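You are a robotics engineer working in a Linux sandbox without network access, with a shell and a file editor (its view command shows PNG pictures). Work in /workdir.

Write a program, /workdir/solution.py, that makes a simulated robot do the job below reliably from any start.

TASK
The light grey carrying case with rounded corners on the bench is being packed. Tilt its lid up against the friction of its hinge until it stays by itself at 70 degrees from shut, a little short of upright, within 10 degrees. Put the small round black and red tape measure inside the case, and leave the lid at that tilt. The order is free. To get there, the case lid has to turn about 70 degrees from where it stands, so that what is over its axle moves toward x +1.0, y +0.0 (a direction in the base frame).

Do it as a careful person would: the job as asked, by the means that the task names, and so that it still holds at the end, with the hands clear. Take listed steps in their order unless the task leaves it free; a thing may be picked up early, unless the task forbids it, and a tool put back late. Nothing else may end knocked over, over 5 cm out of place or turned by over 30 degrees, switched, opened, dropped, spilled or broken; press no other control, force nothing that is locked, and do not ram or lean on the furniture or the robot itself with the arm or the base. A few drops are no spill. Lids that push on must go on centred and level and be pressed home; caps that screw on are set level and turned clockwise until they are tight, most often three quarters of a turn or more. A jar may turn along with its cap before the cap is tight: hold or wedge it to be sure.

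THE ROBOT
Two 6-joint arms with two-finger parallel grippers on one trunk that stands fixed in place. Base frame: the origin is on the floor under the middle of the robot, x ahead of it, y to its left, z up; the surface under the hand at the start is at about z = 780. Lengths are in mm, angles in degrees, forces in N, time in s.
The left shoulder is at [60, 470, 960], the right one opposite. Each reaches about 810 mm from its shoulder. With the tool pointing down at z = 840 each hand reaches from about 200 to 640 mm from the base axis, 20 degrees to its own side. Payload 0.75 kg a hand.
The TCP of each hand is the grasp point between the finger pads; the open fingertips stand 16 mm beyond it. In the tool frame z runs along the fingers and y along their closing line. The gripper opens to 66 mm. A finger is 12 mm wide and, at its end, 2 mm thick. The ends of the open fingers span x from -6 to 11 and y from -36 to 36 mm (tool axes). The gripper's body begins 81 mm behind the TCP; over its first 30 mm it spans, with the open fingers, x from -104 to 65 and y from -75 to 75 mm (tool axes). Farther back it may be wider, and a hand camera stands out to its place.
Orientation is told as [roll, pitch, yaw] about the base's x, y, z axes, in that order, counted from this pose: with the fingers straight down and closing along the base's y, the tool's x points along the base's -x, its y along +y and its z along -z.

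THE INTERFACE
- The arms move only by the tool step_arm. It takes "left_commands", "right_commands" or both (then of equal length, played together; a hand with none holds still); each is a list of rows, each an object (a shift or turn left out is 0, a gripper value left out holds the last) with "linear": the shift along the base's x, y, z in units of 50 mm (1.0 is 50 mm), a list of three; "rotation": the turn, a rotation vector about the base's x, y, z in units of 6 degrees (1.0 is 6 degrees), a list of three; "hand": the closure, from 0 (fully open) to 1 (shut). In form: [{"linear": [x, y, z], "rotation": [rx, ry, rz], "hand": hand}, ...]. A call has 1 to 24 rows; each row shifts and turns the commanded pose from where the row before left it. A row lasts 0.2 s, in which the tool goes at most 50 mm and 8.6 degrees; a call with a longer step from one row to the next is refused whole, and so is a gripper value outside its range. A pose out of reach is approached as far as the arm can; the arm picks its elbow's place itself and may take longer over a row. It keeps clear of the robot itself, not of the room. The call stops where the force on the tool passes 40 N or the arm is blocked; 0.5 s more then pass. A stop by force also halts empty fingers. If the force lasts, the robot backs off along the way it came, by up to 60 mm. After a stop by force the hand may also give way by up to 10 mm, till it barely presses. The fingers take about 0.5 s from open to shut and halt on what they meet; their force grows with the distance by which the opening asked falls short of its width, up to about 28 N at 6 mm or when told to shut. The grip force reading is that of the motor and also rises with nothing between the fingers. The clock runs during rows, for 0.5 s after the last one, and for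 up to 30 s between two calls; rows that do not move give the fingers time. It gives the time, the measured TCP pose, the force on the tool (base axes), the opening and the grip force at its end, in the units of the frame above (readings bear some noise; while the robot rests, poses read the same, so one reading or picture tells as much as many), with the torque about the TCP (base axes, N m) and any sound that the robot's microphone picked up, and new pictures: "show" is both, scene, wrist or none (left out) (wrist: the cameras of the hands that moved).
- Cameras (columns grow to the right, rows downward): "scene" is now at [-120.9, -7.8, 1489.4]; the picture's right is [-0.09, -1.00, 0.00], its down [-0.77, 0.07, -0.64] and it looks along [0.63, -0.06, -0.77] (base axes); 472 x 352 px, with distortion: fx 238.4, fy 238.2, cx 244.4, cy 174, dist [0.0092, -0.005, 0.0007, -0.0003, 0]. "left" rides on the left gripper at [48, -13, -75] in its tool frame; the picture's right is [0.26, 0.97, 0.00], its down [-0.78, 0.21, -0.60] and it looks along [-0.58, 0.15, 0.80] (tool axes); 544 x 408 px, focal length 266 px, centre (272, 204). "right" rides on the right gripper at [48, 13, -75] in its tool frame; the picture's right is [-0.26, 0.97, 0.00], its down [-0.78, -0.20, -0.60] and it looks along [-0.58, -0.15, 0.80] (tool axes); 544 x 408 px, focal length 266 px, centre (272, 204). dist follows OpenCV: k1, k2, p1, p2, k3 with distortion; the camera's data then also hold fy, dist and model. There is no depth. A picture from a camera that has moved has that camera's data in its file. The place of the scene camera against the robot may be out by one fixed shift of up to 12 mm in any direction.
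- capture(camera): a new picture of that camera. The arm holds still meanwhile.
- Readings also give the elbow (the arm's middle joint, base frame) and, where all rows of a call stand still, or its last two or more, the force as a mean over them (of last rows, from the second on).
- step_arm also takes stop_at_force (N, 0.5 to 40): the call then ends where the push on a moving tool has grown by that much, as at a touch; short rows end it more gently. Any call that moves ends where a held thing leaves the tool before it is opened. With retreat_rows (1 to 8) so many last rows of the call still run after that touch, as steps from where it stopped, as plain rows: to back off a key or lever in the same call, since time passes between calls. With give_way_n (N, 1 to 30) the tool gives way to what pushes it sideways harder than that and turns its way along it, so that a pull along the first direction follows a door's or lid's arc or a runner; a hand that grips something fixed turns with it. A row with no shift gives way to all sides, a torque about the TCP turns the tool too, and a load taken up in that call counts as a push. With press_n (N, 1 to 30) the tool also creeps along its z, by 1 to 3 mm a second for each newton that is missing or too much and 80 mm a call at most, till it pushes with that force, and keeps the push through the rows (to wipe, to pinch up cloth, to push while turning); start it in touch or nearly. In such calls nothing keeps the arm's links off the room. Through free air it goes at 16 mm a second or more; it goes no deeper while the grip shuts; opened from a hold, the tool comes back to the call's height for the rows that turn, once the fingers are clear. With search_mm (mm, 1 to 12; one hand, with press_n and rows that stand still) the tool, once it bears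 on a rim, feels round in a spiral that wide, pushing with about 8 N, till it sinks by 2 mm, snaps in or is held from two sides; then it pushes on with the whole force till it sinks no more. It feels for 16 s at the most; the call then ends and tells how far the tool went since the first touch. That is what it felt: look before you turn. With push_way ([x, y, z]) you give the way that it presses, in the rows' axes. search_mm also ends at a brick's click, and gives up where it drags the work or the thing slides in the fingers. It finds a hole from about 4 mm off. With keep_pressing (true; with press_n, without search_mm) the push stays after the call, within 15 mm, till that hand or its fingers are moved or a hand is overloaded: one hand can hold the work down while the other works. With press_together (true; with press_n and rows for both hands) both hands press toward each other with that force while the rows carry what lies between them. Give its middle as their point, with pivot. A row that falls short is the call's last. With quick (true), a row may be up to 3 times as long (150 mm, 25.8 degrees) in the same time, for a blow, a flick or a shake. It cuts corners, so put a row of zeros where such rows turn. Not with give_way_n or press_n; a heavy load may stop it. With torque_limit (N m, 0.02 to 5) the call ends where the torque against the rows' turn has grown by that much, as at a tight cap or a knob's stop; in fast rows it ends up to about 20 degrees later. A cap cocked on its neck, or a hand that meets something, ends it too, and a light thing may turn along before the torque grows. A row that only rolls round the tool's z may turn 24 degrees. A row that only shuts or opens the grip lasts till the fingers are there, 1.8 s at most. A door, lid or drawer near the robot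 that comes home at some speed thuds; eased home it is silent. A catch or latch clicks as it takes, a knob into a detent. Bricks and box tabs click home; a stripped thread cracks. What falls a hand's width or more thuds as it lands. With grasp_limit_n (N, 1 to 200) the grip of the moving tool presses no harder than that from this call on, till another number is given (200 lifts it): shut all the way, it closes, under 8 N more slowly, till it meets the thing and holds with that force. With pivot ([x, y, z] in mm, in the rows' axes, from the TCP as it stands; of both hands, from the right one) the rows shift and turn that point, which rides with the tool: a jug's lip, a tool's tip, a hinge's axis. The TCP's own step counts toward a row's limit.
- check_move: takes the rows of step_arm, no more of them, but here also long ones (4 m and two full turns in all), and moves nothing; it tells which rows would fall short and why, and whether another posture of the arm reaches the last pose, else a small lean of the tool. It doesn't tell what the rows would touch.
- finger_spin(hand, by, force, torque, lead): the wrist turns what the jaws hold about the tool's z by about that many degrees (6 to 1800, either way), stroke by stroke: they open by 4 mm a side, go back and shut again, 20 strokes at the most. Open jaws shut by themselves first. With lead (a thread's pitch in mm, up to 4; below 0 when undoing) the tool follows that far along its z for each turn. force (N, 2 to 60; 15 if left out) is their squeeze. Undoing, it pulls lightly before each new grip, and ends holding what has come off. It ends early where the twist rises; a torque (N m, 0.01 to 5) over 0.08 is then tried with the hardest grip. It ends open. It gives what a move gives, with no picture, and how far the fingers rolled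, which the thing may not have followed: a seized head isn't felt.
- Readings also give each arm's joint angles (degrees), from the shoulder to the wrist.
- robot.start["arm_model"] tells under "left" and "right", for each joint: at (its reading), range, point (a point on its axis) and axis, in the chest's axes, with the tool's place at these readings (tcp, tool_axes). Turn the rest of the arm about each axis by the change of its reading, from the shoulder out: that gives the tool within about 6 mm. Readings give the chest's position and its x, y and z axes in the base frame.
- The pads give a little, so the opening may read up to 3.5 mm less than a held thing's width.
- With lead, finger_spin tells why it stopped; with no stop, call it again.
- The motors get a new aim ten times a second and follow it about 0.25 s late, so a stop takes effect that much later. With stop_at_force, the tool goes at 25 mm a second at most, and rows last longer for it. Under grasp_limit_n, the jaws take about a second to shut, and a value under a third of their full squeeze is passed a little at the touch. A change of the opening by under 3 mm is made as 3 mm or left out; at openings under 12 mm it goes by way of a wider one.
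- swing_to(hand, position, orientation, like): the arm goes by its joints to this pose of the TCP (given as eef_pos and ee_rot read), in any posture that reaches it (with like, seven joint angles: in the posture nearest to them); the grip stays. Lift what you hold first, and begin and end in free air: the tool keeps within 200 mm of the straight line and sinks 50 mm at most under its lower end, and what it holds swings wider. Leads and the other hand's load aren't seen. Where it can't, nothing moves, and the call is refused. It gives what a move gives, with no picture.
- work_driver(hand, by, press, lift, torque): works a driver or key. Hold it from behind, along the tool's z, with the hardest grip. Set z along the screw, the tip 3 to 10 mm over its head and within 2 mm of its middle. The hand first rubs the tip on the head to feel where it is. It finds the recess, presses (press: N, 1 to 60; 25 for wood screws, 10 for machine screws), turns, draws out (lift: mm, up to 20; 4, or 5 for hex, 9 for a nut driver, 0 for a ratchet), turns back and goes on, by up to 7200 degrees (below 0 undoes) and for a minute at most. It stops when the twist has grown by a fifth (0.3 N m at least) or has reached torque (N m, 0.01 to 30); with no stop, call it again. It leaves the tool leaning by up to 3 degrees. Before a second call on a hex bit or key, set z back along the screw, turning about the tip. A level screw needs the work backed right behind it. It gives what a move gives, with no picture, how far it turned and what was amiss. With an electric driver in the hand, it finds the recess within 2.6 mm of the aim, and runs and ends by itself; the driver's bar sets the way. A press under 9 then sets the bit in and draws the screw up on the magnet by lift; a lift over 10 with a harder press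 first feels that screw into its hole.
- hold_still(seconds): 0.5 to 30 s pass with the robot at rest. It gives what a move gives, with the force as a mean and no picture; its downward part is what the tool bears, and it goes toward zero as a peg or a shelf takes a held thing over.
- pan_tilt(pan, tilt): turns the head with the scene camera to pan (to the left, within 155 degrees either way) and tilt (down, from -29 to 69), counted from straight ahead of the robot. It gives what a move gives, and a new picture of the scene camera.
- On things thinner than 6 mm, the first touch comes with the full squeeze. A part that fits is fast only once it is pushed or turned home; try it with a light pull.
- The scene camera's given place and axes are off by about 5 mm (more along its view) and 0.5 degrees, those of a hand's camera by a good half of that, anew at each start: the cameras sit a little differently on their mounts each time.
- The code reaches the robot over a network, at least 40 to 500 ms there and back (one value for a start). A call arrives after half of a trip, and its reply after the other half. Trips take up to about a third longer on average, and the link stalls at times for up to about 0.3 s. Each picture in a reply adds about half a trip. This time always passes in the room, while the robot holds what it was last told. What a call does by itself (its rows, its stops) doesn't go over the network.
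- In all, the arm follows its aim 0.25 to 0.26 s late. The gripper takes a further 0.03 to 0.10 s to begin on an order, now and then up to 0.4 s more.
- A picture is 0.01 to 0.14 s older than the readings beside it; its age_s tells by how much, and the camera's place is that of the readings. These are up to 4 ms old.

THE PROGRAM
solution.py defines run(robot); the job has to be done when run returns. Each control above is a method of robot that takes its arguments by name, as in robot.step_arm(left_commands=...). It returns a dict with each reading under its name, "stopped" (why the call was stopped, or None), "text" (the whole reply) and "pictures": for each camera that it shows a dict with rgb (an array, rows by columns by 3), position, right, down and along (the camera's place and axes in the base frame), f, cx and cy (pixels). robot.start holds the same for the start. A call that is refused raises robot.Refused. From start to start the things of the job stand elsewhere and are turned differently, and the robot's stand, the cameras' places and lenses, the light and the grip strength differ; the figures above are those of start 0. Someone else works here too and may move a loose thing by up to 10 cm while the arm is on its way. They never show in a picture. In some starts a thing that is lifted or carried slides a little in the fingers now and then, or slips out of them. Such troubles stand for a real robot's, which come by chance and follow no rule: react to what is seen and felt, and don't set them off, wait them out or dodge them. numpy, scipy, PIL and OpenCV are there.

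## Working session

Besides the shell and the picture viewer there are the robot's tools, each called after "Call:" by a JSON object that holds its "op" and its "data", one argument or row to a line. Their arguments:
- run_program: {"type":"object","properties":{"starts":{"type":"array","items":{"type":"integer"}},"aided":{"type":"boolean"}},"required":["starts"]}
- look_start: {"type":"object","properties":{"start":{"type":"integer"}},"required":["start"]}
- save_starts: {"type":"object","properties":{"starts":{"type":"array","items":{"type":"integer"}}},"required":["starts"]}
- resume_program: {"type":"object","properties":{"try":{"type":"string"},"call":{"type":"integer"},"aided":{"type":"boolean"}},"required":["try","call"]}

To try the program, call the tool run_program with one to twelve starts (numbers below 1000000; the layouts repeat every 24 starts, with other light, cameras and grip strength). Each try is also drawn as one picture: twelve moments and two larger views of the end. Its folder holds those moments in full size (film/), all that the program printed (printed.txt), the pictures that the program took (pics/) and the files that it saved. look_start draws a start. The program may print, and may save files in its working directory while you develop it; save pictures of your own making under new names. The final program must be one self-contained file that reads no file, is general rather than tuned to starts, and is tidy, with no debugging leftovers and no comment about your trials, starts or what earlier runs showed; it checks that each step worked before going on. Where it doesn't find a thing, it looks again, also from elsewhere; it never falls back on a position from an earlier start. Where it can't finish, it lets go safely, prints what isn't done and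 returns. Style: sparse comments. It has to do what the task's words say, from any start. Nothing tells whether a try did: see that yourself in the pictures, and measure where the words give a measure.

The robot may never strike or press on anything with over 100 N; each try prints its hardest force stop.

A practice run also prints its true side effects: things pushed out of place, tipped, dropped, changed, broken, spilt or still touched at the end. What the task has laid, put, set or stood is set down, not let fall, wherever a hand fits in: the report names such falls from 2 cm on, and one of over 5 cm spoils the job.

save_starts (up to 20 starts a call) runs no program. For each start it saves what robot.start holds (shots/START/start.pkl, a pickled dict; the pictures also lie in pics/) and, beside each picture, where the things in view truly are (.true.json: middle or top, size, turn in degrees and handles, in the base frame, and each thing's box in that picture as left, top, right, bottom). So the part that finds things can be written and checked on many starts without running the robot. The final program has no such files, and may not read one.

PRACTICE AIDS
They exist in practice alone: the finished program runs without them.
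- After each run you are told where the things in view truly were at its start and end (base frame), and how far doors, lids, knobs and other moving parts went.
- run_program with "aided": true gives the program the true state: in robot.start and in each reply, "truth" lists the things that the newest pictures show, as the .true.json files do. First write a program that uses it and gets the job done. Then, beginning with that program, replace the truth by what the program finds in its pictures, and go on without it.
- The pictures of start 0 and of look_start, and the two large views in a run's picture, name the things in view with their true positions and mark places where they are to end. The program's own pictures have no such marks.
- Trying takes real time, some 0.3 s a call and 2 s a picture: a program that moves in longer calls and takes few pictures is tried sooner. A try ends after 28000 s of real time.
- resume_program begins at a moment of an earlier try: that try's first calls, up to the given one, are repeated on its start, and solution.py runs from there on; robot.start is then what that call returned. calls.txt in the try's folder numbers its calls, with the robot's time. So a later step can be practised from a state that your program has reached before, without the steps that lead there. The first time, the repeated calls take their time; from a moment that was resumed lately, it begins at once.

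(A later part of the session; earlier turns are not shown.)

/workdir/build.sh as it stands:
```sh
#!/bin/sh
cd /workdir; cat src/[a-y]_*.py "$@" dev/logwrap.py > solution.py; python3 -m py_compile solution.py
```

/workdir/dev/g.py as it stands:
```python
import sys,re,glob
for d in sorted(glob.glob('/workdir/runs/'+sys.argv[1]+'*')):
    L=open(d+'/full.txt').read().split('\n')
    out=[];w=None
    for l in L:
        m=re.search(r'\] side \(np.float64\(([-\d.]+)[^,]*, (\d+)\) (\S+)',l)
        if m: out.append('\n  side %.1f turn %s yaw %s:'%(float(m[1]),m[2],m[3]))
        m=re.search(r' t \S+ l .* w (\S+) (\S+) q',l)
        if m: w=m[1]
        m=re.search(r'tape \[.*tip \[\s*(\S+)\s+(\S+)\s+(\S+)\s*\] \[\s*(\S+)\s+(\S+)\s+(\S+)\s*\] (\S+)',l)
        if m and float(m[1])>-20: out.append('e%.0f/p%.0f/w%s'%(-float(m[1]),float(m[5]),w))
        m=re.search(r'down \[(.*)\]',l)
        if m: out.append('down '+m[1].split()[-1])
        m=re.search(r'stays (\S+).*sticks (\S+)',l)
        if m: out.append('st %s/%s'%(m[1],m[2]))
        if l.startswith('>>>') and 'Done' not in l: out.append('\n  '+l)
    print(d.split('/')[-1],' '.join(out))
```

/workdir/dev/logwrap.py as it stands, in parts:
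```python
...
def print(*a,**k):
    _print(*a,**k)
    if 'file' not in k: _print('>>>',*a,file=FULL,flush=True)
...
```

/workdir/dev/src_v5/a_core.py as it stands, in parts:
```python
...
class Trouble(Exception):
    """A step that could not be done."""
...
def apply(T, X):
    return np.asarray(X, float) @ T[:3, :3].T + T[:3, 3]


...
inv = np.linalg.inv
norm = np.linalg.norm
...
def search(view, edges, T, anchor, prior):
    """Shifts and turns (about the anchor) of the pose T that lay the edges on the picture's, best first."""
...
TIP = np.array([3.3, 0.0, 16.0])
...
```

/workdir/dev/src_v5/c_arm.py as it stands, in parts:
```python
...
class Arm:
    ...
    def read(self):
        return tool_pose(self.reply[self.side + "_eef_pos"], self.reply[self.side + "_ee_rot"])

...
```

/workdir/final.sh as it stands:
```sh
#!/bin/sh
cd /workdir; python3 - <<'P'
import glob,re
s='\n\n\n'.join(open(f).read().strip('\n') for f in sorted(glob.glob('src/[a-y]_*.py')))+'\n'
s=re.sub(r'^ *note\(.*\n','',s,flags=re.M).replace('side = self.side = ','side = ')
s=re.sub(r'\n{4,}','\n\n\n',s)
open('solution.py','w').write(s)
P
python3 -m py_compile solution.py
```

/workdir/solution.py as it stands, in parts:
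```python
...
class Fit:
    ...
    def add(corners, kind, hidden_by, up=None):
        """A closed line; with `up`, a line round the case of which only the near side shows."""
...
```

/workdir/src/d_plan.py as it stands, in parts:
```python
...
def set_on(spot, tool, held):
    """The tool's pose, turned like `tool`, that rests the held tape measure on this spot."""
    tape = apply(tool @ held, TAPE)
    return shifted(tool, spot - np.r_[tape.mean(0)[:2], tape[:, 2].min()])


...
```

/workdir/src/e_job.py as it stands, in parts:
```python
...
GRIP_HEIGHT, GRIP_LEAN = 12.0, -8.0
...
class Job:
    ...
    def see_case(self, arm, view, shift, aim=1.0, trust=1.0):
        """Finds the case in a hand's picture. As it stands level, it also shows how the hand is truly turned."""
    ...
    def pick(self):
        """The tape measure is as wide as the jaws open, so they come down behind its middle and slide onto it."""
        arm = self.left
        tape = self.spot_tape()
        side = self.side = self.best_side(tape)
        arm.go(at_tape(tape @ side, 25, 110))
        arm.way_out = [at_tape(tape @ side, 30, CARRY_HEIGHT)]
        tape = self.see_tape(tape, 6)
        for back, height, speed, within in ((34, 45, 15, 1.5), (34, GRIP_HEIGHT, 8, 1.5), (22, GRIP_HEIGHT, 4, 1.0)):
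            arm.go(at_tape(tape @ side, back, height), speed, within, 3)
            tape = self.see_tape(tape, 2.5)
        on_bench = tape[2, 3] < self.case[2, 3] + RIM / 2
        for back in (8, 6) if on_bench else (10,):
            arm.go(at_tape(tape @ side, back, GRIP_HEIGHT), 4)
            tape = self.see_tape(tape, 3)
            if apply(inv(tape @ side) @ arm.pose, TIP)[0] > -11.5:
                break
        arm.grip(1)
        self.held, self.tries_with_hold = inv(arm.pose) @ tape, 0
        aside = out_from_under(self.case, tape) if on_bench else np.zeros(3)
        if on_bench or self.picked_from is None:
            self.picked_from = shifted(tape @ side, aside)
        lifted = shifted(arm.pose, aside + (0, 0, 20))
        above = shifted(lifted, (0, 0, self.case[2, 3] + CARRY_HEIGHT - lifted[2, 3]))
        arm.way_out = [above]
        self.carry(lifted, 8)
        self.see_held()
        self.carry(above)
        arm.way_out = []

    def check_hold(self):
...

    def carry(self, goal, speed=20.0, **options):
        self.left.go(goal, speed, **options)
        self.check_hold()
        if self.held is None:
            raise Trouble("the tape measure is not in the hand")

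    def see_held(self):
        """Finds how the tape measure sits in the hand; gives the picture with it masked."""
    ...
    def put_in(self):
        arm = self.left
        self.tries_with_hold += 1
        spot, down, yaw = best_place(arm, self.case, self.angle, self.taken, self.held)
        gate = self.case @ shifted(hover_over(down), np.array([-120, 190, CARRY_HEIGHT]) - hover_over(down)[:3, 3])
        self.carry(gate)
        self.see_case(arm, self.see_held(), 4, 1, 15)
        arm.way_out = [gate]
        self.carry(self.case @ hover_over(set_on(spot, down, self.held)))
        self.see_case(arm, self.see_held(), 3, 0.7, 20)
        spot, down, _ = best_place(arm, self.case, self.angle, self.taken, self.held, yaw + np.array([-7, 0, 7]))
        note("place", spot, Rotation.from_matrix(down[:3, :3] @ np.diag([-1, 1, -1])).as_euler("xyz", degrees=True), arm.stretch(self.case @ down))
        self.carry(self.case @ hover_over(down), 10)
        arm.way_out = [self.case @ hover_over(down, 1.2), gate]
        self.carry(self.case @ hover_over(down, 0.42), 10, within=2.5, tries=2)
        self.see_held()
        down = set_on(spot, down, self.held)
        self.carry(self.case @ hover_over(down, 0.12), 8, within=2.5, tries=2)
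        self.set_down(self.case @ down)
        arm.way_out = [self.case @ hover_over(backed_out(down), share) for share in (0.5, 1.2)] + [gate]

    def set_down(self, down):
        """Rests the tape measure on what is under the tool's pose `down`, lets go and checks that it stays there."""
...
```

```bash
cd /workdir && cut -c1-230 runs/038_start7/full.txt | sed -n 40,130p
```

```text
[21]    TRUE case lid [566.0, -38.0, 974.0] None None 54.5
[22]     t 43.4 r [500.4, -36.0, 1052.0] [-0.9, -63.8, 13.3] F [-11.0, -14.7, -2.6] w 6.2 0.1 q [56, 26, 77, -65, 43, 80]  
[22]    TRUE case lid [580.0, -38.0, 979.0] None None 62.2
[23]     t 45.0 r [526.7, -35.9, 1061.6] [-0.8, -61.4, 13.2] F [-13.2, -15.7, -4.4] w 6.2 0.2 q [53, 29, 68, -56, 44, 68]  
[23]    TRUE case lid [595.0, -39.0, 982.0] None None 69.7
[24]     t 46.8 r [452.8, -38.5, 1048.9] [-2.2, -61.0, 14.4] F [10.2, 16.8, -0.2] w 6.2 0.0 q [61, 21, 83, -63, 48, 81]  
[25]     t 49.9 r [305.5, -86.9, 1091.6] [0.4, -30.8, 11.6] F [1.9, 0.9, -7.9] w 6.2 0.1 q [68, 6, 82, -26, 75, 59]  
[26]     t 51.7 r [305.0, -87.2, 1093.0] [0.4, -30.7, 11.5] F [1.5, 4.8, -2.6] w 65.5 0.1 q [68, 6, 82, -26, 75, 59]  
[27]     t 54.7 r [296.7, -403.2, 1153.0] [-0.3, 0.7, 14.0] F [-9.0, -0.8, -11.1] w 65.5 0.0 q [16, -18, 91, 0, 108, 2]  
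[28] survey [503.4 -26.4 782.4] -0.69 70.0 0.53 0.8
[28] survey [504.3 -26.3 781.7] -0.72 70.0 0.53 0.79
[29]     t 67.4 l [387.4, 163.4, 992.4] [-0.3, -8.9, -50.6] F [-12.2, 11.2, -3.9] w 65.9 0.1 q [42, 12, 87, 2, 72, -9]  
[30] case [508.9 -26.8 769.3] [ 2.5 -1.3  0.1] 0.74 568 [0. 0. 0.]
[30] lid 70.17 [0.58, 0.57, 0.59, 0.67, 0.75, 0.71, 0.65, 0.61, 0.59]
[30] case [503.9 -36.5 774.8] [ 0.  -0.1 -0. ] 0.74 565 [ 2.9 -0.7 -0.6]
[31]     t 71.8 l [439.6, 79.7, 935.6] [1.6, -6.8, -70.9] F [-17.6, 19.7, -4.0] w 65.9 0.0 q [45, 36, 61, 2, 76, -26]  
[32] case [500.2 -36.5 775.6] [ 0.1  0.3 -0.2] 0.73 401 [ 3.  -0.6 -0.6]
[32] contents [217, 0]
[33]     t 77.5 l [340.0, 258.2, 955.5] [2.8, 0.1, -45.6] F [12.1, -10.7, 1.5] w 65.9 0.0 q [39, 2, 108, -3, 70, -6]  
[34] spot [400.9 197.3 780. ] [402.2 189.  778.4]
[34] side (np.float64(11.712924520865515), 255) 55.11
[35]     t 80.5 l [385.4, 205.9, 900.2] [1.9, -6.7, -50.8] F [-11.3, 10.3, -1.0] w 65.9 0.1 q [39, 14, 104, -1, 56, -11]  
[36] tape [401.1 187.4 777.6] tip [-24.5   0.8 106. ] [-0.1  0.2  0.2] 0.94
[37]     t 82.6 l [377.9, 210.5, 840.8] [1.7, -7.3, -51.8] F [3.5, -3.3, 6.7] w 65.9 0.1 q [39, 18, 110, 0, 44, -12]  
[38]     t 83.5 l [376.5, 211.6, 838.5] [1.5, -6.5, -51.1] F [-11.6, 8.3, 0.2] w 65.9 0.0 q [39, 18, 110, 0, 44, -12]  
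[39] tape [401.3 188.8 777.7] tip [-34.3  -1.9  44.3] [-0.2  0.5  0.5] 0.91
[40]     t 85.6 l [377.8, 211.4, 806.4] [1.3, -7.2, -51.8] F [2.6, -3.0, 5.8] w 65.9 0.0 q [39, 22, 112, 0, 38, -13]  
[41] tape [401.3 189.1 778.2] tip [-33.1  -0.6  11.8] [-0.1 -0.2  0.6] 0.87
[42]     t 87.3 l [386.2, 203.0, 805.7] [1.5, -7.0, -52.1] F [-12.0, 10.5, 2.0] w 65.9 0.0 q [39, 24, 109, 0, 40, -13]  
[43]     t 88.2 l [384.4, 203.6, 805.0] [1.3, -6.8, -52.1] F [10.6, -9.5, -6.5] w 65.9 0.1 q [39, 24, 109, 0, 40, -13]  
[44]     t 89.2 l [384.8, 203.4, 805.9] [1.3, -6.8, -52.2] F [3.5, -3.5, -8.0] w 65.9 0.0 q [39, 24, 109, 0, 40, -13]  
[45] tape [401.  188.7 778.2] tip [-22.7   0.1  11.2] [-0.1  0.2 -0.3] 0.87
[46]     t 91.3 l [393.4, 193.1, 805.5] [1.6, -6.8, -51.7] F [-12.6, 11.9, 4.2] w 65.9 0.1 q [40, 26, 106, 0, 41, -12]  
[46]    TRUE tape measure [400.0, 184.0, 795.0] -125.0 0 None
[47] tape [402.9 186.3 778.3] tip [-12.4   0.1  10.5] [ 0.5  0.1 -0.6] 0.8
[48]     t 92.8 l [397.5, 188.4, 806.4] [1.0, -6.8, -51.2] F [-13.6, 9.5, 2.1] w 65.9 0.0 q [40, 27, 104, 0, 42, -12]  
[48]    TRUE tape measure [405.0, 179.0, 795.0] -123.0 0 None
[49] tape [406.9 181.5 778.1] tip [-12.3   0.2  11.6] [-0.4  0.  -1.4] 0.86
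[50]     t 94.6 l [397.9, 188.2, 806.5] [1.1, -6.9, -51.1] F [-7.8, 5.6, 3.8] w 65.1 30.8 q [40, 27, 104, 0, 42, -12]  
[50]    TRUE tape measure [405.0, 179.0, 796.0] -123.0 0 None
[51]     t 96.2 l [398.0, 190.0, 823.5] [1.1, -6.6, -51.1] F [-3.2, 1.1, -10.2] w 65.1 30.2 q [40, 25, 103, 0, 45, -12]  
[51]    TRUE tape measure [405.0, 181.0, 798.0] -121.0 4 None
[52]    TRUE tape measure [405.0, 180.0, 798.0] -120.0 4 None
[52] tape [406.4 185.5 780.6] tip [-11.6   0.4  25.5] [-2.8 -3.7 -2.9] 0.88
[53]     t 98.6 l [399.9, 190.9, 924.4] [1.9, -6.4, -50.7] F [-1.0, 1.6, -11.7] w 64.0 32.7 q [40, 16, 96, -1, 62, -11]  
[53]    TRUE tape measure [406.0, 181.0, 899.0] -120.0 4 None
[53] side STAGE [353.4 125.  750.1]
[54]     t 101.0 l [347.2, 122.9, 920.4] [2.8, -10.2, -5.8] F [-9.3, 16.3, -4.7] w 64.0 33.0 q [55, 19, 92, -10, 65, 53]  
[54]    TRUE tape measure [356.0, 122.0, 894.0] -75.0 4 None
[55]     t 103.0 l [345.8, 122.3, 866.1] [2.2, -9.8, -6.0] F [-0.3, 0.7, -2.2] w 0.0 23.1 q [54, 23, 97, -11, 56, 54] stopped in row 7 (left hand): the held thing left the tool; the commanded pose is now the measured one ['stopped
[55]    TRUE case lid [595.0, -39.0, 982.0] None None 69.4
[55]    TRUE tape measure [355.0, 126.0, 814.0] 89.0 90 None
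[55]    TRUE grey carrying case [489.0, -36.0, 824.0] -2.0 0 None
>>> Trouble: the left arm: stopped in row 7 (left hand): the held thing left the tool; the commanded pose is now the measured one
[56]     t 104.8 l [342.5, 120.8, 929.2] [1.4, -9.7, -5.3] F [-0.4, 1.7, -9.0] w 0.0 23.3 q [55, 18, 92, -9, 65, 53]  
[56]    TRUE tape measure [355.0, 129.0, 814.0] 89.0 90 None
[57]     t 106.5 l [342.2, 119.3, 931.6] [1.0, -9.6, -5.5] F [-0.1, -1.1, -6.9] w 65.9 0.1 q [55, 18, 92, -9, 65, 52]  
[58]     t 109.7 l [297.2, 399.2, 1159.7] [1.7, 0.3, -13.6] F [0.2, -1.4, -8.6] w 65.9 0.0 q [18, -18, 89, -2, 109, 4]  
[59] survey [504.4 -26.3 781.8] -1.01 70.0 0.53 0.76
[59] survey [504.5 -26.3 781.7] -1.0 70.0 0.53 0.77
[60]     t 121.4 l [388.5, 160.4, 1000.5] [1.2, -8.1, -51.4] F [-13.0, 11.7, -4.4] w 65.9 0.0 q [43, 13, 85, 0, 74, -8]  
[61] case [505.4 -36.6 775.6] [-0.  -0.3  0.2] 0.73 550 [ 2.8 -1.  -0.4]
[61] lid 70.09 [0.55, 0.55, 0.64, 0.67, 0.72, 0.69, 0.6, 0.58, 0.58]
[61] case [503.5 -37.1 774.7] [-0.  -0.1 -0. ] 0.73 551 [ 3.1 -0.7 -0.6]
[62]     t 125.9 l [443.0, 76.7, 940.2] [2.2, -7.7, -71.4] F [-17.3, 19.1, -4.9] w 65.9 0.0 q [45, 36, 60, 1, 76, -26]  
[63] case [500.  -37.5 775.8] [-0.1  0.5 -0. ] 0.75 409 [ 3.1 -0.7 -0.6]
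[63] contents [196, 36]
[64]     t 131.6 l [329.8, 221.7, 955.3] [2.6, -0.4, -45.9] F [11.9, -12.3, -0.1] w 65.9 0.0 q [44, 4, 105, -3, 70, -1]  
[65] spot [390. 160. 780.] None
[66]     t 134.6 l [377.6, 148.5, 1030.4] [2.8, 0.4, -44.0] F [-13.3, 15.1, -8.6] w 65.9 0.0 q [47, 19, 70, -3, 92, 2]  
[67] spot [433.9  94.2 864.1] None
[68]     t 138.4 l [315.3, 343.4, 957.3] [2.1, 1.1, -45.3] F [11.7, -7.8, 3.4] w 65.9 0.0 q [28, -10, 121, -2, 69, -16]  
[69] spot [380. 280. 780.] None
[70]     t 142.4 l [282.7, 88.7, 943.1] [2.9, 0.4, -45.5] F [-8.4, 16.1, -4.4] w 65.9 0.1 q [61, 20, 86, -3, 76, 16]  
[71] spot [340.  30. 780.] None
[72]     t 146.4 l [446.9, 280.0, 950.7] [2.0, 2.2, -44.6] F [-9.3, 4.2, -1.3] w 65.9 0.0 q [27, 17, 88, -3, 76, -17]  
[73] spot [510. 220. 780.] None
[74]     t 149.6 l [417.0, 408.9, 952.6] [1.6, 2.1, -45.1] F [16.0, -3.9, 1.9] w 65.9 0.1 q [11, 4, 105, -3, 71, -33]  
[75] spot [480. 350. 780.] None
[76]     t 155.1 l [276.3, -34.4, 945.6] [3.0, -0.6, -44.4] F [-12.0, 29.4, -7.2] w 65.9 0.0 q [68, 44, 44, -3, 93, 23]  
[77] spot [330. -90. 780.] None
>>> Trouble: the tape measure is not to be seen
[78]     t 160.4 l [297.5, 400.1, 1157.1] [2.7, -0.3, -13.0] F [-1.1, -0.9, -10.0] w 65.9 0.0 q [19, -18, 90, -3, 108, 5]  
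[79] survey [502.9 -26.3 783.3] -0.98 70.0 0.52 0.77
[79] survey [504.6 -26.3 781.7] -1.02 70.0 0.53 0.77
[80]     t 172.9 l [393.8, 164.8, 1003.3] [2.8, -8.4, -51.7] F [-11.8, 11.8, -4.8] w 65.9 0.0 q [43, 13, 85, -2, 74, -8]  
[81] case [505.9 -36.6 775.9] [ 0.  -0.6  0.1] 0.74 567 [ 2.6 -1.  -0.6]
[81] lid 70.12 [0.56, 0.58, 0.59, 0.66, 0.73, 0.69, 0.62, 0.58, 0.58]
[81] case [502.9 -37.  774.9] [ 0.  -0.1  0. ] 0.73 568 [ 3.1 -0.5 -0.7]
[82]     t 177.5 l [442.0, 78.1, 940.2] [2.1, -8.1, -70.8] F [-16.6, 17.9, -5.2] w 65.9 0.0 q [45, 35, 62, 2, 75, -26]  
[83] case [499.4 -37.  775.5] [ 0.   0.6 -0.2] 0.76 408 [ 3.2 -0.5 -0.8]
```

```bash
cd /workdir && ls runs | sed 's/_start.*//' | uniq -c | tail -14; for r in 031 032 033 034; do python3 dev/g.py $r 2>/dev/null | cut -c1-260 | head -50; done
```

```text
      6 025
      1 026
      1 027
      1 028
      2 029
      1 030
      8 031
     12 032
     12 033
     12 034
      3 035
      3 036
      3 037
      1 038
031_start28 
  side 7.9 turn 135 yaw 127.63: e11/p0/w66.0 e10/p0/w65.3 e11/p-0/w65.3 e11/p0/w65.3 e15/p1/w63.2 down -1.1 st 0.83/0.75
031_start29 
  side 8.6 turn 225 yaw 112.03: e11/p-0/w66.0 e11/p-0/w65.0 e11/p-0/w65.3 e11/p-0/w65.3 e11/p-0/w65.3 down 0.6 st 0.87/0.31
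031_start30 
  side 7.9 turn 210 yaw 103.25: e12/p-1/w66.0 e12/p-0/w66.0 e12/p-0/w65.1 e12/p-0/w65.1 e12/p-0/w65.1 e14/p0/w63.2 down 0.8 st 0.76/0.35
031_start32 
  side 8.2 turn 225 yaw 115.4: e11/p-0/w66.1 e10/p-1/w65.0 e10/p-1/w65.0 e11/p-0/w65.0 e11/p-0/w65.0 down 0.8 st 0.78/0.35
031_start35 
  side 10.4 turn 240 yaw 87.14: e10/p0/w66.0 e10/p-0/w65.0 e10/p-0/w65.0 e9/p-1/w65.0 e11/p0/w65.0 down 0.4 st 0.94/0.42
031_start38 
  side 8.2 turn 225 yaw 116.95: e11/p0/w65.9 e10/p-1/w65.9 e10/p-0/w65.3 e11/p-0/w65.3 e11/p-1/w65.3 down 1.7 st 0.94/0.57
031_start41 
  side 10.0 turn 120 yaw 154.03: e11/p-0/w65.9 e10/p-1/w65.1 e10/p-1/w65.1 e10/p-2/w65.1 e10/p-1/w65.1 down 1.4 st 0.88/0.62
031_start43 
  side 8.6 turn 135 yaw 137.22: e11/p-0/w65.9 e10/p-6/w65.2 e10/p-7/w65.2 e10/p-7/w65.2 e11/p-6/w65.2 down 0.6 st 0.91/0.59
```

```bash
cd /workdir && python3 dev/g.py 035 | cut -c1-300; grep -h "tape \[" runs/035_start4100/full.txt | cut -c1-160 | head -70; for r in 032 033 034; do for d in runs/${r}_*; do n=$(grep -c Trouble $d/printed.txt); [ $n -gt 0 ] && echo $d && cat $d/printed.txt | cut -c1-160; done; done
```

```text
035_start4100 
  side 11.7 turn 285 yaw 16.5: e12/p0/w66.1 e12/p0/w66.1 e12/p1/w65.1 e12/p0/w65.1 e12/p0/w65.1 e12/p0/w65.1 down 1.4 st 0.87/0.64
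035_start53 
  side 8.5 turn 225 yaw 111.52: e11/p-0/w66.1 e11/p-0/w65.0 e11/p-0/w65.0 e11/p-0/w65.0 e11/p0/w65.0 down 0.6 st 0.73/0.3
035_start67 
  side 8.5 turn 135 yaw 135.07: e11/p-0/w66.0 e11/p-0/w65.1 e10/p-1/w65.1 e10/p-1/w65.1 e11/p-0/w65.1 down 1.1 st 0.9/0.85
[35] tape [341.9 201.2 778.9] tip [-24.5  -4.6 106. ] [-0.9  0.8 -0. ] 0.95
[38] tape [343.1 201.  779.3] tip [-33.8  -0.9  44.7] [-0.3  0.  -0.7] 0.91
[40] tape [343.6 201.5 779.5] tip [-33.3  -0.8  10.5] [-0.2 -0.4  0.4] 0.84
[42] tape [343.5 201.5 779.6] tip [-22.8  -0.3  11.9] [-0.2 -0.6  0.3] 0.92
[44] tape [344.7 199.7 779.7] tip [-12.4   0.   11.8] [-0.   0.2  0.3] 0.92
[46] tape [347.5 193.5 779.4] tip [-12.1  -0.   11.2] [0.1 0.3 0.8] 0.85
[49] tape [348.3 193.1 794.8] tip [-12.4  -0.1  11.5] [0.1 0.9 1.1] 0.68
[52] tape [395.4 155.7 896.6] tip [-11.8  -0.3  11.4] [0.  0.1 1.5] 0.75
[54] tape [460.7  30.6 884.6] tip [-12.1  -0.4  11.7] [0.  0.3 1.9] 0.8
[58] tape [465.2  35.7 827.7] tip [-12.2  -0.3  11.8] [-0.3  0.5  1.2] 0.86
runs/032_start53
Trouble: the left arm: stopped in row 5 (left hand): the held thing left the tool; the commanded pose is now the measured one
Done: the tape measure is in the case and the lid stands at 70 degrees.
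runs/033_start67
Trouble: the left arm: stopped in row 7 (left hand): the held thing left the tool; the commanded pose is now the measured one
Done: the tape measure is in the case and the lid stands at 72 degrees.
runs/034_start4100
Trouble: the left arm: stopped in row 5 (left hand): the held thing left the tool; the commanded pose is now the measured one
Trouble: the left arm: stopped in row 5 (left hand): the held thing left the tool; the commanded pose is now the measured one
Trouble: the left arm: stopped in row 5 (left hand): the held thing left the tool; the commanded pose is now the measured one
Done: the tape measure is in the case and the lid stands at 72 degrees.
```

```bash
cd /workdir && cat > dev/slid.py <<'E'
import re,glob
import numpy as np
n=0;N=0
for d in sorted(glob.glob('/workdir/runs/0[1-3]*')):
    try: L=open(d+'/full.txt').read().split('\n')
    except: continue
    w=None;f=0;seq=[]
    for l in L:
        m=re.search(r' t \S+ l .* w (\S+) (\S+) q',l)
        if m: w=float(m[1]);f=float(m[2])
        m=re.search(r'tape \[.*tip \[\s*(\S+)\s+(\S+)\s+(\S+)\s*\] \[\s*(\S+)\s+(\S+)\s+(\S+)\s*\] (\S+)',l)
        if m and w and w>50 and f>10: seq.append((float(m[1]),float(m[2]),float(m[3]),w))
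        if 'left the tool' in l and l.startswith('>>>'): seq.append('OUT')
    h=[s for s in seq if s!='OUT']
    if h: N+=1
    if 'OUT' in seq or any(np.hypot(s[0],s[1])>14.5 or s[2]>15 for s in h):
        print(d.split('/')[-1],' '.join('OUT' if s=='OUT' else '%.0f/%.0f/w%.1f'%(np.hypot(s[0],s[1]),s[2],s[3]) for s in seq))
print(N)
E
python3 dev/slid.py
```

```text
012_start10 13/25/w65.0 16/25/w62.6
012_start3 13/8/w65.1 16/10/w62.5 16/10/w62.5 19/11/w61.4
012_start5 14/10/w65.3 17/10/w61.9
012_start7 13/10/w65.1 15/11/w64.4
017_start11 15/11/w63.9 15/12/w63.9 15/12/w63.9 16/12/w63.9
017_start16 16/11/w63.8 16/10/w63.8 16/11/w63.8 16/11/w63.8
017_start17 15/11/w64.1 15/11/w64.1 15/11/w64.1 15/11/w64.1
017_start18 16/12/w63.2 OUT 14/11/w64.4 20/11/w60.7 20/11/w60.7 20/11/w60.7
017_start2 16/12/w62.9 16/12/w62.9 17/12/w62.9 17/12/w62.9
017_start4 16/11/w64.0 16/11/w64.0 16/11/w64.0 16/11/w64.0
018_start19 15/12/w64.0 OUT 18/10/w61.6 18/10/w61.6 18/10/w61.6 18/9/w61.6
018_start20 17/11/w62.8 OUT
018_start21 13/12/w64.3 12/11/w64.3 12/24/w64.3 12/12/w64.3 12/24/w64.3
018_start22 15/11/w63.6 17/12/w62.0 17/12/w62.0 17/12/w61.8
018_start23 16/12/w63.4 16/12/w63.4 16/12/w63.4 16/12/w63.4
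018_start24 15/13/w64.4 OUT 15/12/w64.4 15/12/w64.4 15/12/w64.4 15/12/w64.4
018_start25 16/11/w63.9 16/11/w63.9 16/11/w63.9 16/11/w63.9
018_start26 17/12/w62.9 17/12/w62.9 17/12/w62.9 17/12/w62.9
019_start20 19/16/w64.4 15/14/w62.3 OUT
022_start20 15/11/w64.3
025_start18 12/12/w65.2 13/13/w64.8 13/13/w64.8 16/15/w62.8
025_start20 13/11/w65.2 14/12/w64.8 14/13/w64.6 15/13/w64.6
025_start24 13/13/w65.5 15/14/w63.3 15/15/w63.3 15/14/w63.3
025_start4 14/12/w65.3 14/12/w65.3 OUT
026_start20 11/12/w65.2 9/12/w65.2 13/15/w62.6 13/16/w62.6
030_start4 10/13/w65.3 10/13/w65.3 14/13/w63.4 15/14/w63.4
031_start28 11/10/w65.3 11/10/w65.3 11/11/w65.3 15/12/w63.2
031_start38 10/27/w65.3 11/27/w65.3 11/27/w65.3
031_start43 10/25/w65.2 10/25/w65.2 10/25/w65.2 11/26/w65.2
036_start11 10/11/w65.1 OUT 11/10/w65.1 OUT 11/10/w65.1 11/12/w65.4 11/11/w65.1 7/12/w66.0 8/16/w66.0 8/15/w66.0 8/16/w66.0
036_start2 11/11/w65.1 11/11/w65.1 12/10/w65.1 12/11/w65.1 OUT 10/11/w65.1 16/11/w61.7 17/12/w61.7 17/12/w61.7
037_start11 11/13/w65.1 OUT 10/11/w65.4 11/11/w65.4 OUT 11/10/w65.1 11/12/w65.1 12/12/w65.1 12/11/w65.1 11/11/w65.1 15/14/w62.9 15/14/w62.9
037_start2 10/23/w65.1 11/12/w65.1 11/12/w65.1 12/10/w65.1 11/11/w65.1 11/11/w65.1 11/11/w65.1 11/11/w65.1
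037_start7 11/12/w65.1 11/11/w65.1 11/12/w65.1 14/13/w65.1 14/13/w65.1 11/10/w65.1 OUT 10/10/w65.1 10/10/w65.1 15/11/w62.8 15/12/w62.8
038_start7 12/26/w65.1 OUT
63
```

```bash
cd /workdir && cp -r src dev/src_v6a && python3 - <<'E'
p='src/e_job.py';s=open(p).read()
s=s.replace('''        self.carry(lifted, 8)
        self.see_held()
        self.carry(above)
''','''        self.carry(lifted, 8)
        self.see_held()
        self.check_seat(lambda: self.set_down(set_on(tape[:3, 3] + aside, arm.pose, self.held)))
        self.carry(above)
''')
s=s.replace('''    def carry(self, goal''','''    def check_seat(self, put_down):
        """A tape measure that has slid toward the fingertips is put down, to be taken afresh."""
        tip = apply(inv(self.held), TIP)
        if tip[2] > GRIP_HEIGHT + 7 or norm(tip[:2]) > 18:
            put_down()
            raise Trouble("the tape measure slid in the fingers")

    def carry(self, goal''')
s=s.replace('''        self.carry(gate)
        self.see_case(arm, self.see_held(), 4, 1, 15)
''','''        self.carry(gate)
        self.see_case(arm, self.see_held(), 4, 1, 15)
        self.check_seat(self.put_back)
''')
open(p,'w').write(s)
E
echo "REPLAY=('/workdir/runs/038_start7/log.pkl',52)" > dev/x10.py; ./build.sh dev/x10.py; sed -n 50,56p runs/038_start7/calls.txt | cut -c1-200
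```

```text
50 94.6 s step_arm
51 96.2 s step_arm
52 96.3 s capture
53 98.6 s step_arm
54 101.0 s step_arm
55 103.0 s step_arm
56 104.8 s step_arm
```

Call:
{"op": "resume_program", "data": {
  "try": "038_start7",
  "call": 52,
  "aided": true
}}

```text
start 7: the program ran to its end; ended at 233 s after 60 calls; force stops 0; side effects: none; picture: runs/039_start7/film.png
truly, at the start (base frame, mm): case lid middle [492.0, -40.0, 894.0], turned to -0.0 degrees (shut 0.0, open 105.0); tape measure middle [398.0, 186.0, 795.0], turned -126.0 degrees; regulator lead middle [370.0, 457.0, 782.0]; receiver module middle [371.0, 418.0, 784.0], turned 120.0 degrees; receiver lead middle [365.0, 352.0, 782.0]; voltage regulator middle [447.0, 426.0, 784.0], turned 160.0 degrees; antistatic bag middle [460.0, 547.0, 788.0], turned 180.0 degrees; three-way socket wrench middle [439.0, 366.0, 788.0], turned 112.0 degrees; antistatic bag middle [431.0, 590.0, 786.0], turned 180.0 degrees; silver hex driver middle [462.0, 284.0, 790.0], turned -14.0 degrees
truly, at the end (base frame, mm): case lid middle [595.0, -39.0, 982.0], turned to 69.7 degrees (shut 0.0, open 105.0); tape measure middle [469.0, 31.0, 801.0], turned -73.0 degrees; grey carrying case top [498.0, -36.0, 786.0], turned -1.0 degrees; receiver module middle [371.0, 418.0, 784.0], turned 120.0 degrees; receiver lead middle [365.0, 352.0, 782.0]; regulator lead middle [370.0, 457.0, 782.0]; three-way socket wrench middle [439.0, 366.0, 788.0], turned 112.0 degrees; silver hex driver middle [462.0, 284.0, 790.0], turned -14.0 degrees; voltage regulator middle [447.0, 426.0, 784.0], turned 160.0 degrees; battery strap middle [338.0, 246.0, 781.0], its own corners [[381.0, 227.0, 781.0],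 [306.0, 279.0, 781.0], [296.0, 267.0, 779.0], [371.0, 215.0, 781.0]], 100% lying open; antistatic bag middle [460.0, 547.0, 788.0], turned 180.0 degrees; antistatic bag middle [431.0, 590.0, 786.0], turned 180.0 degrees
truly, parts that move: case lid turns from 0 (shut) to 105 (open) degrees: -0 at the start, -0 to 69.7 on the way, 69.7 at the end
Trouble: the tape measure slid in the fingers
Done: the tape measure is in the case and the lid stands at 70 degrees.
```

```bash
cd /workdir && grep -n "DIVERGED" runs/039_start7/full.txt | head -3; cut -c1-200 runs/039_start7/full.txt | sed -n '/^\[52\] tape/,/^\[62\]/p'; cat > dev/x11.py <<'E'
REPLAY=('/workdir/runs/038_start7/log.pkl',52)
_cs=Job.check_seat;SKIP=[1]
def _ncs(self,f):
    if SKIP: SKIP.pop();return
    _cs(self,f)
Job.check_seat=_ncs
E
./build.sh dev/x11.py
```

```text
[52] tape [406.4 185.5 780.6] tip [-11.6   0.4  25.5] [-2.8 -3.7 -2.9] 0.88
[53]     t 125.8 l [400.3, 187.7, 823.6] [1.3, -6.6, -51.3] F [-12.3, 11.0, 2.8] w 64.0 32.8 q [40, 25, 103, 0, 46, -12]  
[53]    TRUE tape measure [407.0, 178.0, 798.0] -120.0 4 None
[53] down [ 1.9  0.7 -0. ]
[54]     t 128.0 l [400.4, 187.6, 823.4] [1.3, -6.6, -51.2] F [3.3, -3.5, 0.7] w 65.9 0.1 q [40, 25, 103, 0, 45, -12]  
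[54]    TRUE tape measure [407.0, 178.0, 795.0] -120.0 0 None
[55]     t 129.2 l [397.8, 189.9, 823.1] [1.4, -5.6, -51.2] F [-2.4, 2.8, 0.9] w 65.9 0.1 q [40, 25, 103, 0, 46, -11]  
[56]     t 130.1 l [396.0, 191.6, 822.8] [1.3, -4.9, -51.2] F [-7.6, 6.9, 1.2] w 65.9 0.1 q [40, 25, 102, 0, 47, -11]  
[57]     t 132.1 l [396.2, 190.8, 844.9] [1.4, -6.8, -51.1] F [12.0, -11.1, -5.1] w 65.9 0.0 q [40, 22, 103, 0, 48, -11]  
[58] stays 0.89 [-17.3   0.1  50. ] sticks 0.42 [-9.4  3.3 34.8]
>>> Trouble: the tape measure slid in the fingers
[59]     t 134.5 l [399.9, 189.6, 925.1] [1.7, -6.9, -50.7] F [-1.5, 1.8, -8.6] w 65.9 0.1 q [40, 15, 96, 0, 61, -11]  
[60]     t 137.5 l [295.8, 401.8, 1157.0] [2.9, -0.4, -13.1] F [0.6, -1.0, -9.6] w 65.9 0.0 q [18, -19, 91, -3, 108, 4]  
[61] survey [503.5 -26.5 782.3] -0.86 70.0 0.53 0.77
[61] survey [504.  -26.5 781.9] -0.74 70.0 0.53 0.77
[62]     t 149.7 l [389.0, 164.6, 994.8] [2.3, -7.4, -50.4] F [-12.8, 11.9, -4.5] w 65.9 0.0 q [44, 13, 86, -1, 74, -6]  
```

Call:
{"op": "resume_program", "data": {
  "try": "038_start7",
  "call": 52,
  "aided": true
}}

```text
start 7: the program ran to its end; ended at 242 s after 67 calls; force stops 0; side effects: none; picture: runs/040_start7/film.png
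truly, at the start (base frame, mm): case lid middle [492.0, -40.0, 894.0], turned to -0.0 degrees (shut 0.0, open 105.0); tape measure middle [398.0, 186.0, 795.0], turned -126.0 degrees; regulator lead middle [370.0, 457.0, 782.0]; receiver module middle [371.0, 418.0, 784.0], turned 120.0 degrees; receiver lead middle [365.0, 352.0, 782.0]; voltage regulator middle [447.0, 426.0, 784.0], turned 160.0 degrees; antistatic bag middle [460.0, 547.0, 788.0], turned 180.0 degrees; three-way socket wrench middle [439.0, 366.0, 788.0], turned 112.0 degrees; antistatic bag middle [431.0, 590.0, 786.0], turned 180.0 degrees; silver hex driver middle [462.0, 284.0, 790.0], turned -14.0 degrees
truly, at the end (base frame, mm): case lid middle [595.0, -39.0, 982.0], turned to 69.7 degrees (shut 0.0, open 105.0); tape measure middle [469.0, 30.0, 801.0], turned -73.0 degrees; grey carrying case top [498.0, -36.0, 786.0], turned -1.0 degrees; receiver module middle [371.0, 418.0, 784.0], turned 120.0 degrees; receiver lead middle [365.0, 352.0, 782.0]; regulator lead middle [370.0, 457.0, 782.0]; three-way socket wrench middle [439.0, 366.0, 788.0], turned 112.0 degrees; silver hex driver middle [462.0, 284.0, 790.0], turned -14.0 degrees; voltage regulator middle [447.0, 426.0, 784.0], turned 160.0 degrees; battery strap middle [338.0, 246.0, 781.0], its own corners [[381.0, 227.0, 781.0], [306.0, 279.0, 781.0], [296.0, 267.0, 779.0], [371.0, 215.0, 781.0]], 100% lying open; antistatic bag middle [460.0, 547.0, 788.0], turned 180.0 degrees; antistatic bag middle [431.0, 590.0, 786.0], turned 180.0 degrees
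truly, parts that move: case lid turns from 0 (shut) to 105 (open) degrees: -0 at the start, -0 to 69.7 on the way, 69.7 at the end
Trouble: the tape measure slid in the fingers
Done: the tape measure is in the case and the lid stands at 71 degrees.
```

```bash
cd /workdir && cut -c1-200 runs/040_start7/full.txt | sed -n '/^\[52\] tape/,/^\[70\]/p'
```

```text
[52] tape [406.4 185.5 780.6] tip [-11.6   0.4  25.5] [-2.8 -3.7 -2.9] 0.88
[53]     t 123.3 l [399.4, 190.3, 924.4] [1.5, -6.8, -50.8] F [-0.8, 1.6, -11.2] w 64.0 33.0 q [40, 15, 96, 0, 61, -11]  
[53]    TRUE tape measure [406.0, 180.0, 899.0] -120.0 4 None
[54]     t 126.8 l [385.7, 152.6, 927.3] [2.8, -21.0, -1.7] F [-9.4, 13.0, -3.6] w 64.0 32.6 q [52, 16, 98, -22, 57, 61]  
[54]    TRUE tape measure [399.0, 154.0, 902.0] -70.0 8 None
[55] tape [402.6 156.3 884.4] tip [-12.9   1.1  25.6] [-2.8 -3.9 -5.4] 0.86
[55] case [503.3 -35.8 777.8] [-0.  -0.3 -0.1] 0.61 258 [ 2.8 -1.  -0.4]
[56]     t 129.8 l [398.6, 190.5, 947.6] [1.7, -7.2, -48.0] F [-14.4, 10.4, -6.3] w 64.0 32.5 q [40, 14, 94, -1, 65, -8]  
[56]    TRUE tape measure [405.0, 181.0, 922.0] -117.0 4 None
[57]     t 132.0 l [400.3, 188.2, 877.6] [2.2, -7.0, -49.9] F [3.1, -1.8, 4.0] w 64.0 33.0 q [40, 19, 100, -1, 53, -9]  
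[57]    TRUE tape measure [407.0, 179.0, 852.0] -119.0 5 None
[58]     t 133.0 l [398.6, 188.1, 875.0] [1.9, -7.0, -49.8] F [5.9, -4.4, 2.2] w 64.0 32.9 q [40, 19, 101, -1, 53, -9]  
[58]    TRUE tape measure [405.0, 179.0, 849.0] -119.0 4 None
[59]     t 134.2 l [398.0, 189.9, 863.1] [2.2, -6.8, -50.0] F [3.2, -1.0, 5.2] w 64.0 33.2 q [40, 20, 102, -1, 51, -9]  
[59]    TRUE tape measure [405.0, 180.0, 837.0] -119.0 5 None
[60]     t 135.3 l [397.9, 189.4, 853.3] [2.2, -6.9, -50.1] F [4.0, -1.7, 4.6] w 64.0 32.7 q [40, 21, 102, -1, 49, -9]  
[60]    TRUE tape measure [405.0, 180.0, 827.0] -119.0 5 None
[61]     t 136.5 l [397.8, 188.9, 843.1] [2.2, -6.9, -50.2] F [3.2, -3.4, 3.9] w 64.0 32.6 q [40, 22, 103, -1, 48, -9]  
[61]    TRUE tape measure [405.0, 180.0, 817.0] -119.0 5 None
[62]     t 137.7 l [397.0, 190.0, 832.8] [1.8, -6.7, -50.2] F [1.7, -2.7, 4.4] w 64.0 32.8 q [40, 24, 103, -1, 46, -10]  
[62]    TRUE tape measure [404.0, 181.0, 807.0] -119.0 5 None
[63]     t 138.8 l [396.6, 190.2, 823.5] [1.9, -6.9, -50.5] F [3.0, -2.2, 7.0] w 64.0 32.6 q [40, 24, 104, -1, 44, -10]  
[63]    TRUE tape measure [404.0, 181.0, 798.0] -119.0 4 None
[64]     t 139.8 l [397.0, 189.1, 822.8] [2.0, -7.2, -50.5] F [-9.9, 10.3, 4.2] w 64.0 32.6 q [40, 24, 104, -1, 44, -10]  
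[64]    TRUE tape measure [405.0, 179.0, 797.0] -119.0 3 None
[64] down [-0.2  1.1 -0.9]
[65]     t 142.0 l [397.4, 188.6, 822.8] [2.0, -7.4, -50.5] F [3.8, -3.3, 0.6] w 65.9 0.0 q [40, 24, 104, -1, 44, -10]  
[65]    TRUE tape measure [405.0, 179.0, 795.0] -119.0 0 None
[66]     t 143.2 l [394.4, 191.4, 822.7] [2.0, -6.0, -50.4] F [-11.3, 10.7, 1.3] w 65.9 0.0 q [40, 25, 104, -1, 45, -9]  
[67]     t 144.2 l [394.4, 191.4, 822.6] [2.0, -6.0, -50.4] F [-4.1, 3.9, 3.4] w 65.9 0.0 q [40, 25, 104, -1, 45, -9]  
[68]     t 145.1 l [392.7, 193.2, 821.9] [1.9, -5.2, -50.4] F [-9.9, 8.5, 2.4] w 65.9 0.0 q [40, 25, 104, -1, 46, -9]  
[69]     t 147.0 l [393.6, 192.7, 843.0] [2.1, -7.3, -50.4] F [12.7, -11.2, -5.9] w 65.9 0.0 q [40, 21, 105, -1, 46, -10]  
[70] stays 0.88 [-18.    1.   48.3] sticks 0.47 [-9.7  4.  33.5]
```

```bash
cd /workdir && ./final.sh && grep -n "note\|self\.side\b" solution.py | head -20; python3 -m pyflakes solution.py 2>&1 | head; awk 'length>130' solution.py | wc -l; wc -l solution.py; python3 - <<'E'
import ast,re
s=open('/workdir/solution.py').read()
t=ast.parse(s)
names=set()
for n in ast.walk(t):
    if isinstance(n,(ast.FunctionDef,ast.ClassDef)): names.add(n.name)
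    if isinstance(n,ast.Name) and isinstance(n.ctx,ast.Store): names.add(n.id)
    if isinstance(n,ast.Attribute) and isinstance(n.ctx,ast.Store): names.add(n.attr)
print([n for n in names if len(re.findall(r'\b'+n+r'\b',s))<2])
E
diff <(cat dev/final_v5.py) solution.py
```

```text
586:        self.robot, self.side, self.reply = robot, side, robot.start
606:        return tool_pose(self.reply[self.side + "_eef_pos"], self.reply[self.side + "_ee_rot"])
615:        return np.array(self.reply[self.side + "_joint angles"])[JOINTS]
619:        return self.reply[self.side + "_width"]
671:            self.reply = self.robot.step_arm(**{self.side + "_commands": batch})
676:                raise kind(f"the {self.side} arm: {why}")
767:        view = View(self.robot.capture(camera=self.side)["pictures"][self.side], self.pose @ self.mount)
python3.13: No module named pyflakes
1
1222 solution.py
['run']
795a796,807
> def room_at_latch(X):
>     over = np.maximum(LATCH.min(0) - X, X - LATCH.max(0))
>     return gap(norm(np.maximum(over[:, :2], 0), axis=1), X[:, 2] - RIM)
> 
> 
> def out_from_under(case, tape):
>     """The shift that lets the tape measure rise clear of the case's rim and latch, which overhang its walls."""
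>     at = apply(inv(case), tape[:3, 3])
>     away = unit(outside_by(at + np.eye(3)) - outside_by(at))
>     return max(TAPE_HALF + 24 - outside_by(at), 0) * case[:3, :3] @ away
> 
> 
916,917c928,930
<         shares = {angle: refine_case(view, self.case, angle, 1.5, 0.5)[1].share() for angle in self.angle + np.arange(-6, 7, 1.5)}
<         self.angle = max(shares, key=shares.get)
---
>         angles = self.angle + np.arange(-6, 7, 1.5)
>         shares = np.array([refine_case(view, self.case, angle, 1.5, 0.5)[1].share() for angle in angles])
>         self.angle = np.average(angles, weights=np.exp(shares / 0.02))
1013c1026,1027
<             clear = min(room(apply(inv(self.case) @ T, HAND), self.angle).min() for T in poses)
---
>             hand = np.concatenate([apply(inv(self.case) @ T, HAND) for T in poses])
>             clear = min(room(hand, self.angle).min(), room_at_latch(hand).min())
1022c1036
<         for wider in (1, 3):
---
>         for wider, least in ((1, 0.6), (3, 0.5)):
1024c1038
<             if fit.share() > 0.6:
---
>             if fit.share() > least:
1046a1061
>         aside = out_from_under(self.case, tape) if on_bench else np.zeros(3)
1048,1049c1063,1067
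<             self.picked_from = tape @ side
<         self.carry(shifted(arm.pose, (0, 0, 20)), 8)
---
>             self.picked_from = shifted(tape @ side, aside)
>         lifted = shifted(arm.pose, aside + (0, 0, 20))
>         above = shifted(lifted, (0, 0, self.case[2, 3] + CARRY_HEIGHT - lifted[2, 3]))
>         arm.way_out = [above]
>         self.carry(lifted, 8)
1051c1069,1070
<         self.carry(shifted(arm.pose, (0, 0, self.case[2, 3] + CARRY_HEIGHT - arm.pose[2, 3])))
---
>         self.check_seat(lambda: self.set_down(set_on(tape[:3, 3] + aside, arm.pose, self.held)))
>         self.carry(above)
1057a1077,1083
>     def check_seat(self, put_down):
>         """A tape measure that has slid toward the fingertips is put down, to be taken afresh."""
>         tip = apply(inv(self.held), TIP)
>         if tip[2] > GRIP_HEIGHT + 7 or norm(tip[:2]) > 18:
>             put_down()
>             raise Trouble("the tape measure slid in the fingers")
> 
1080a1107
>         self.check_seat(self.put_back)
1119c1146
<         """Returns the tape measure to where it was taken from."""
---
>         """Returns the tape measure to where it was taken from. It may have turned in the fingers, so the hand feels its way down."""
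1125c1152,1157
<         self.carry(shifted(down, (0, 0, 15)), 12, within=3, tries=2)
---
>         self.carry(shifted(down, (0, 0, 50)), 12, within=3, tries=2)
>         for height in range(40, -1, -10):
>             self.carry(shifted(down, (0, 0, height)), 6, free=False)
>             if arm.pose[2, 3] > down[2, 3] + height + 6:
>                 down = arm.pose
>                 break
1177c1209
<     for _ in range(9):
---
>     for _ in range(12):
```

```bash
cd /workdir && python3 - <<'E'
p='src/e_job.py';s=open(p).read()
s=s.replace('"""Returns the tape measure to where it was taken from. It may have turned in the fingers, so the hand feels its way down."""','"""Returns the tape measure to where it was taken from, feeling its way down as it may have turned in the fingers."""')
open(p,'w').write(s)
E
./final.sh; awk 'length>130' solution.py; cp solution.py dev/final_v6.py; rm -rf dev/src_v6a; cp -r src dev/src_v6
```

```text
(no output)
```

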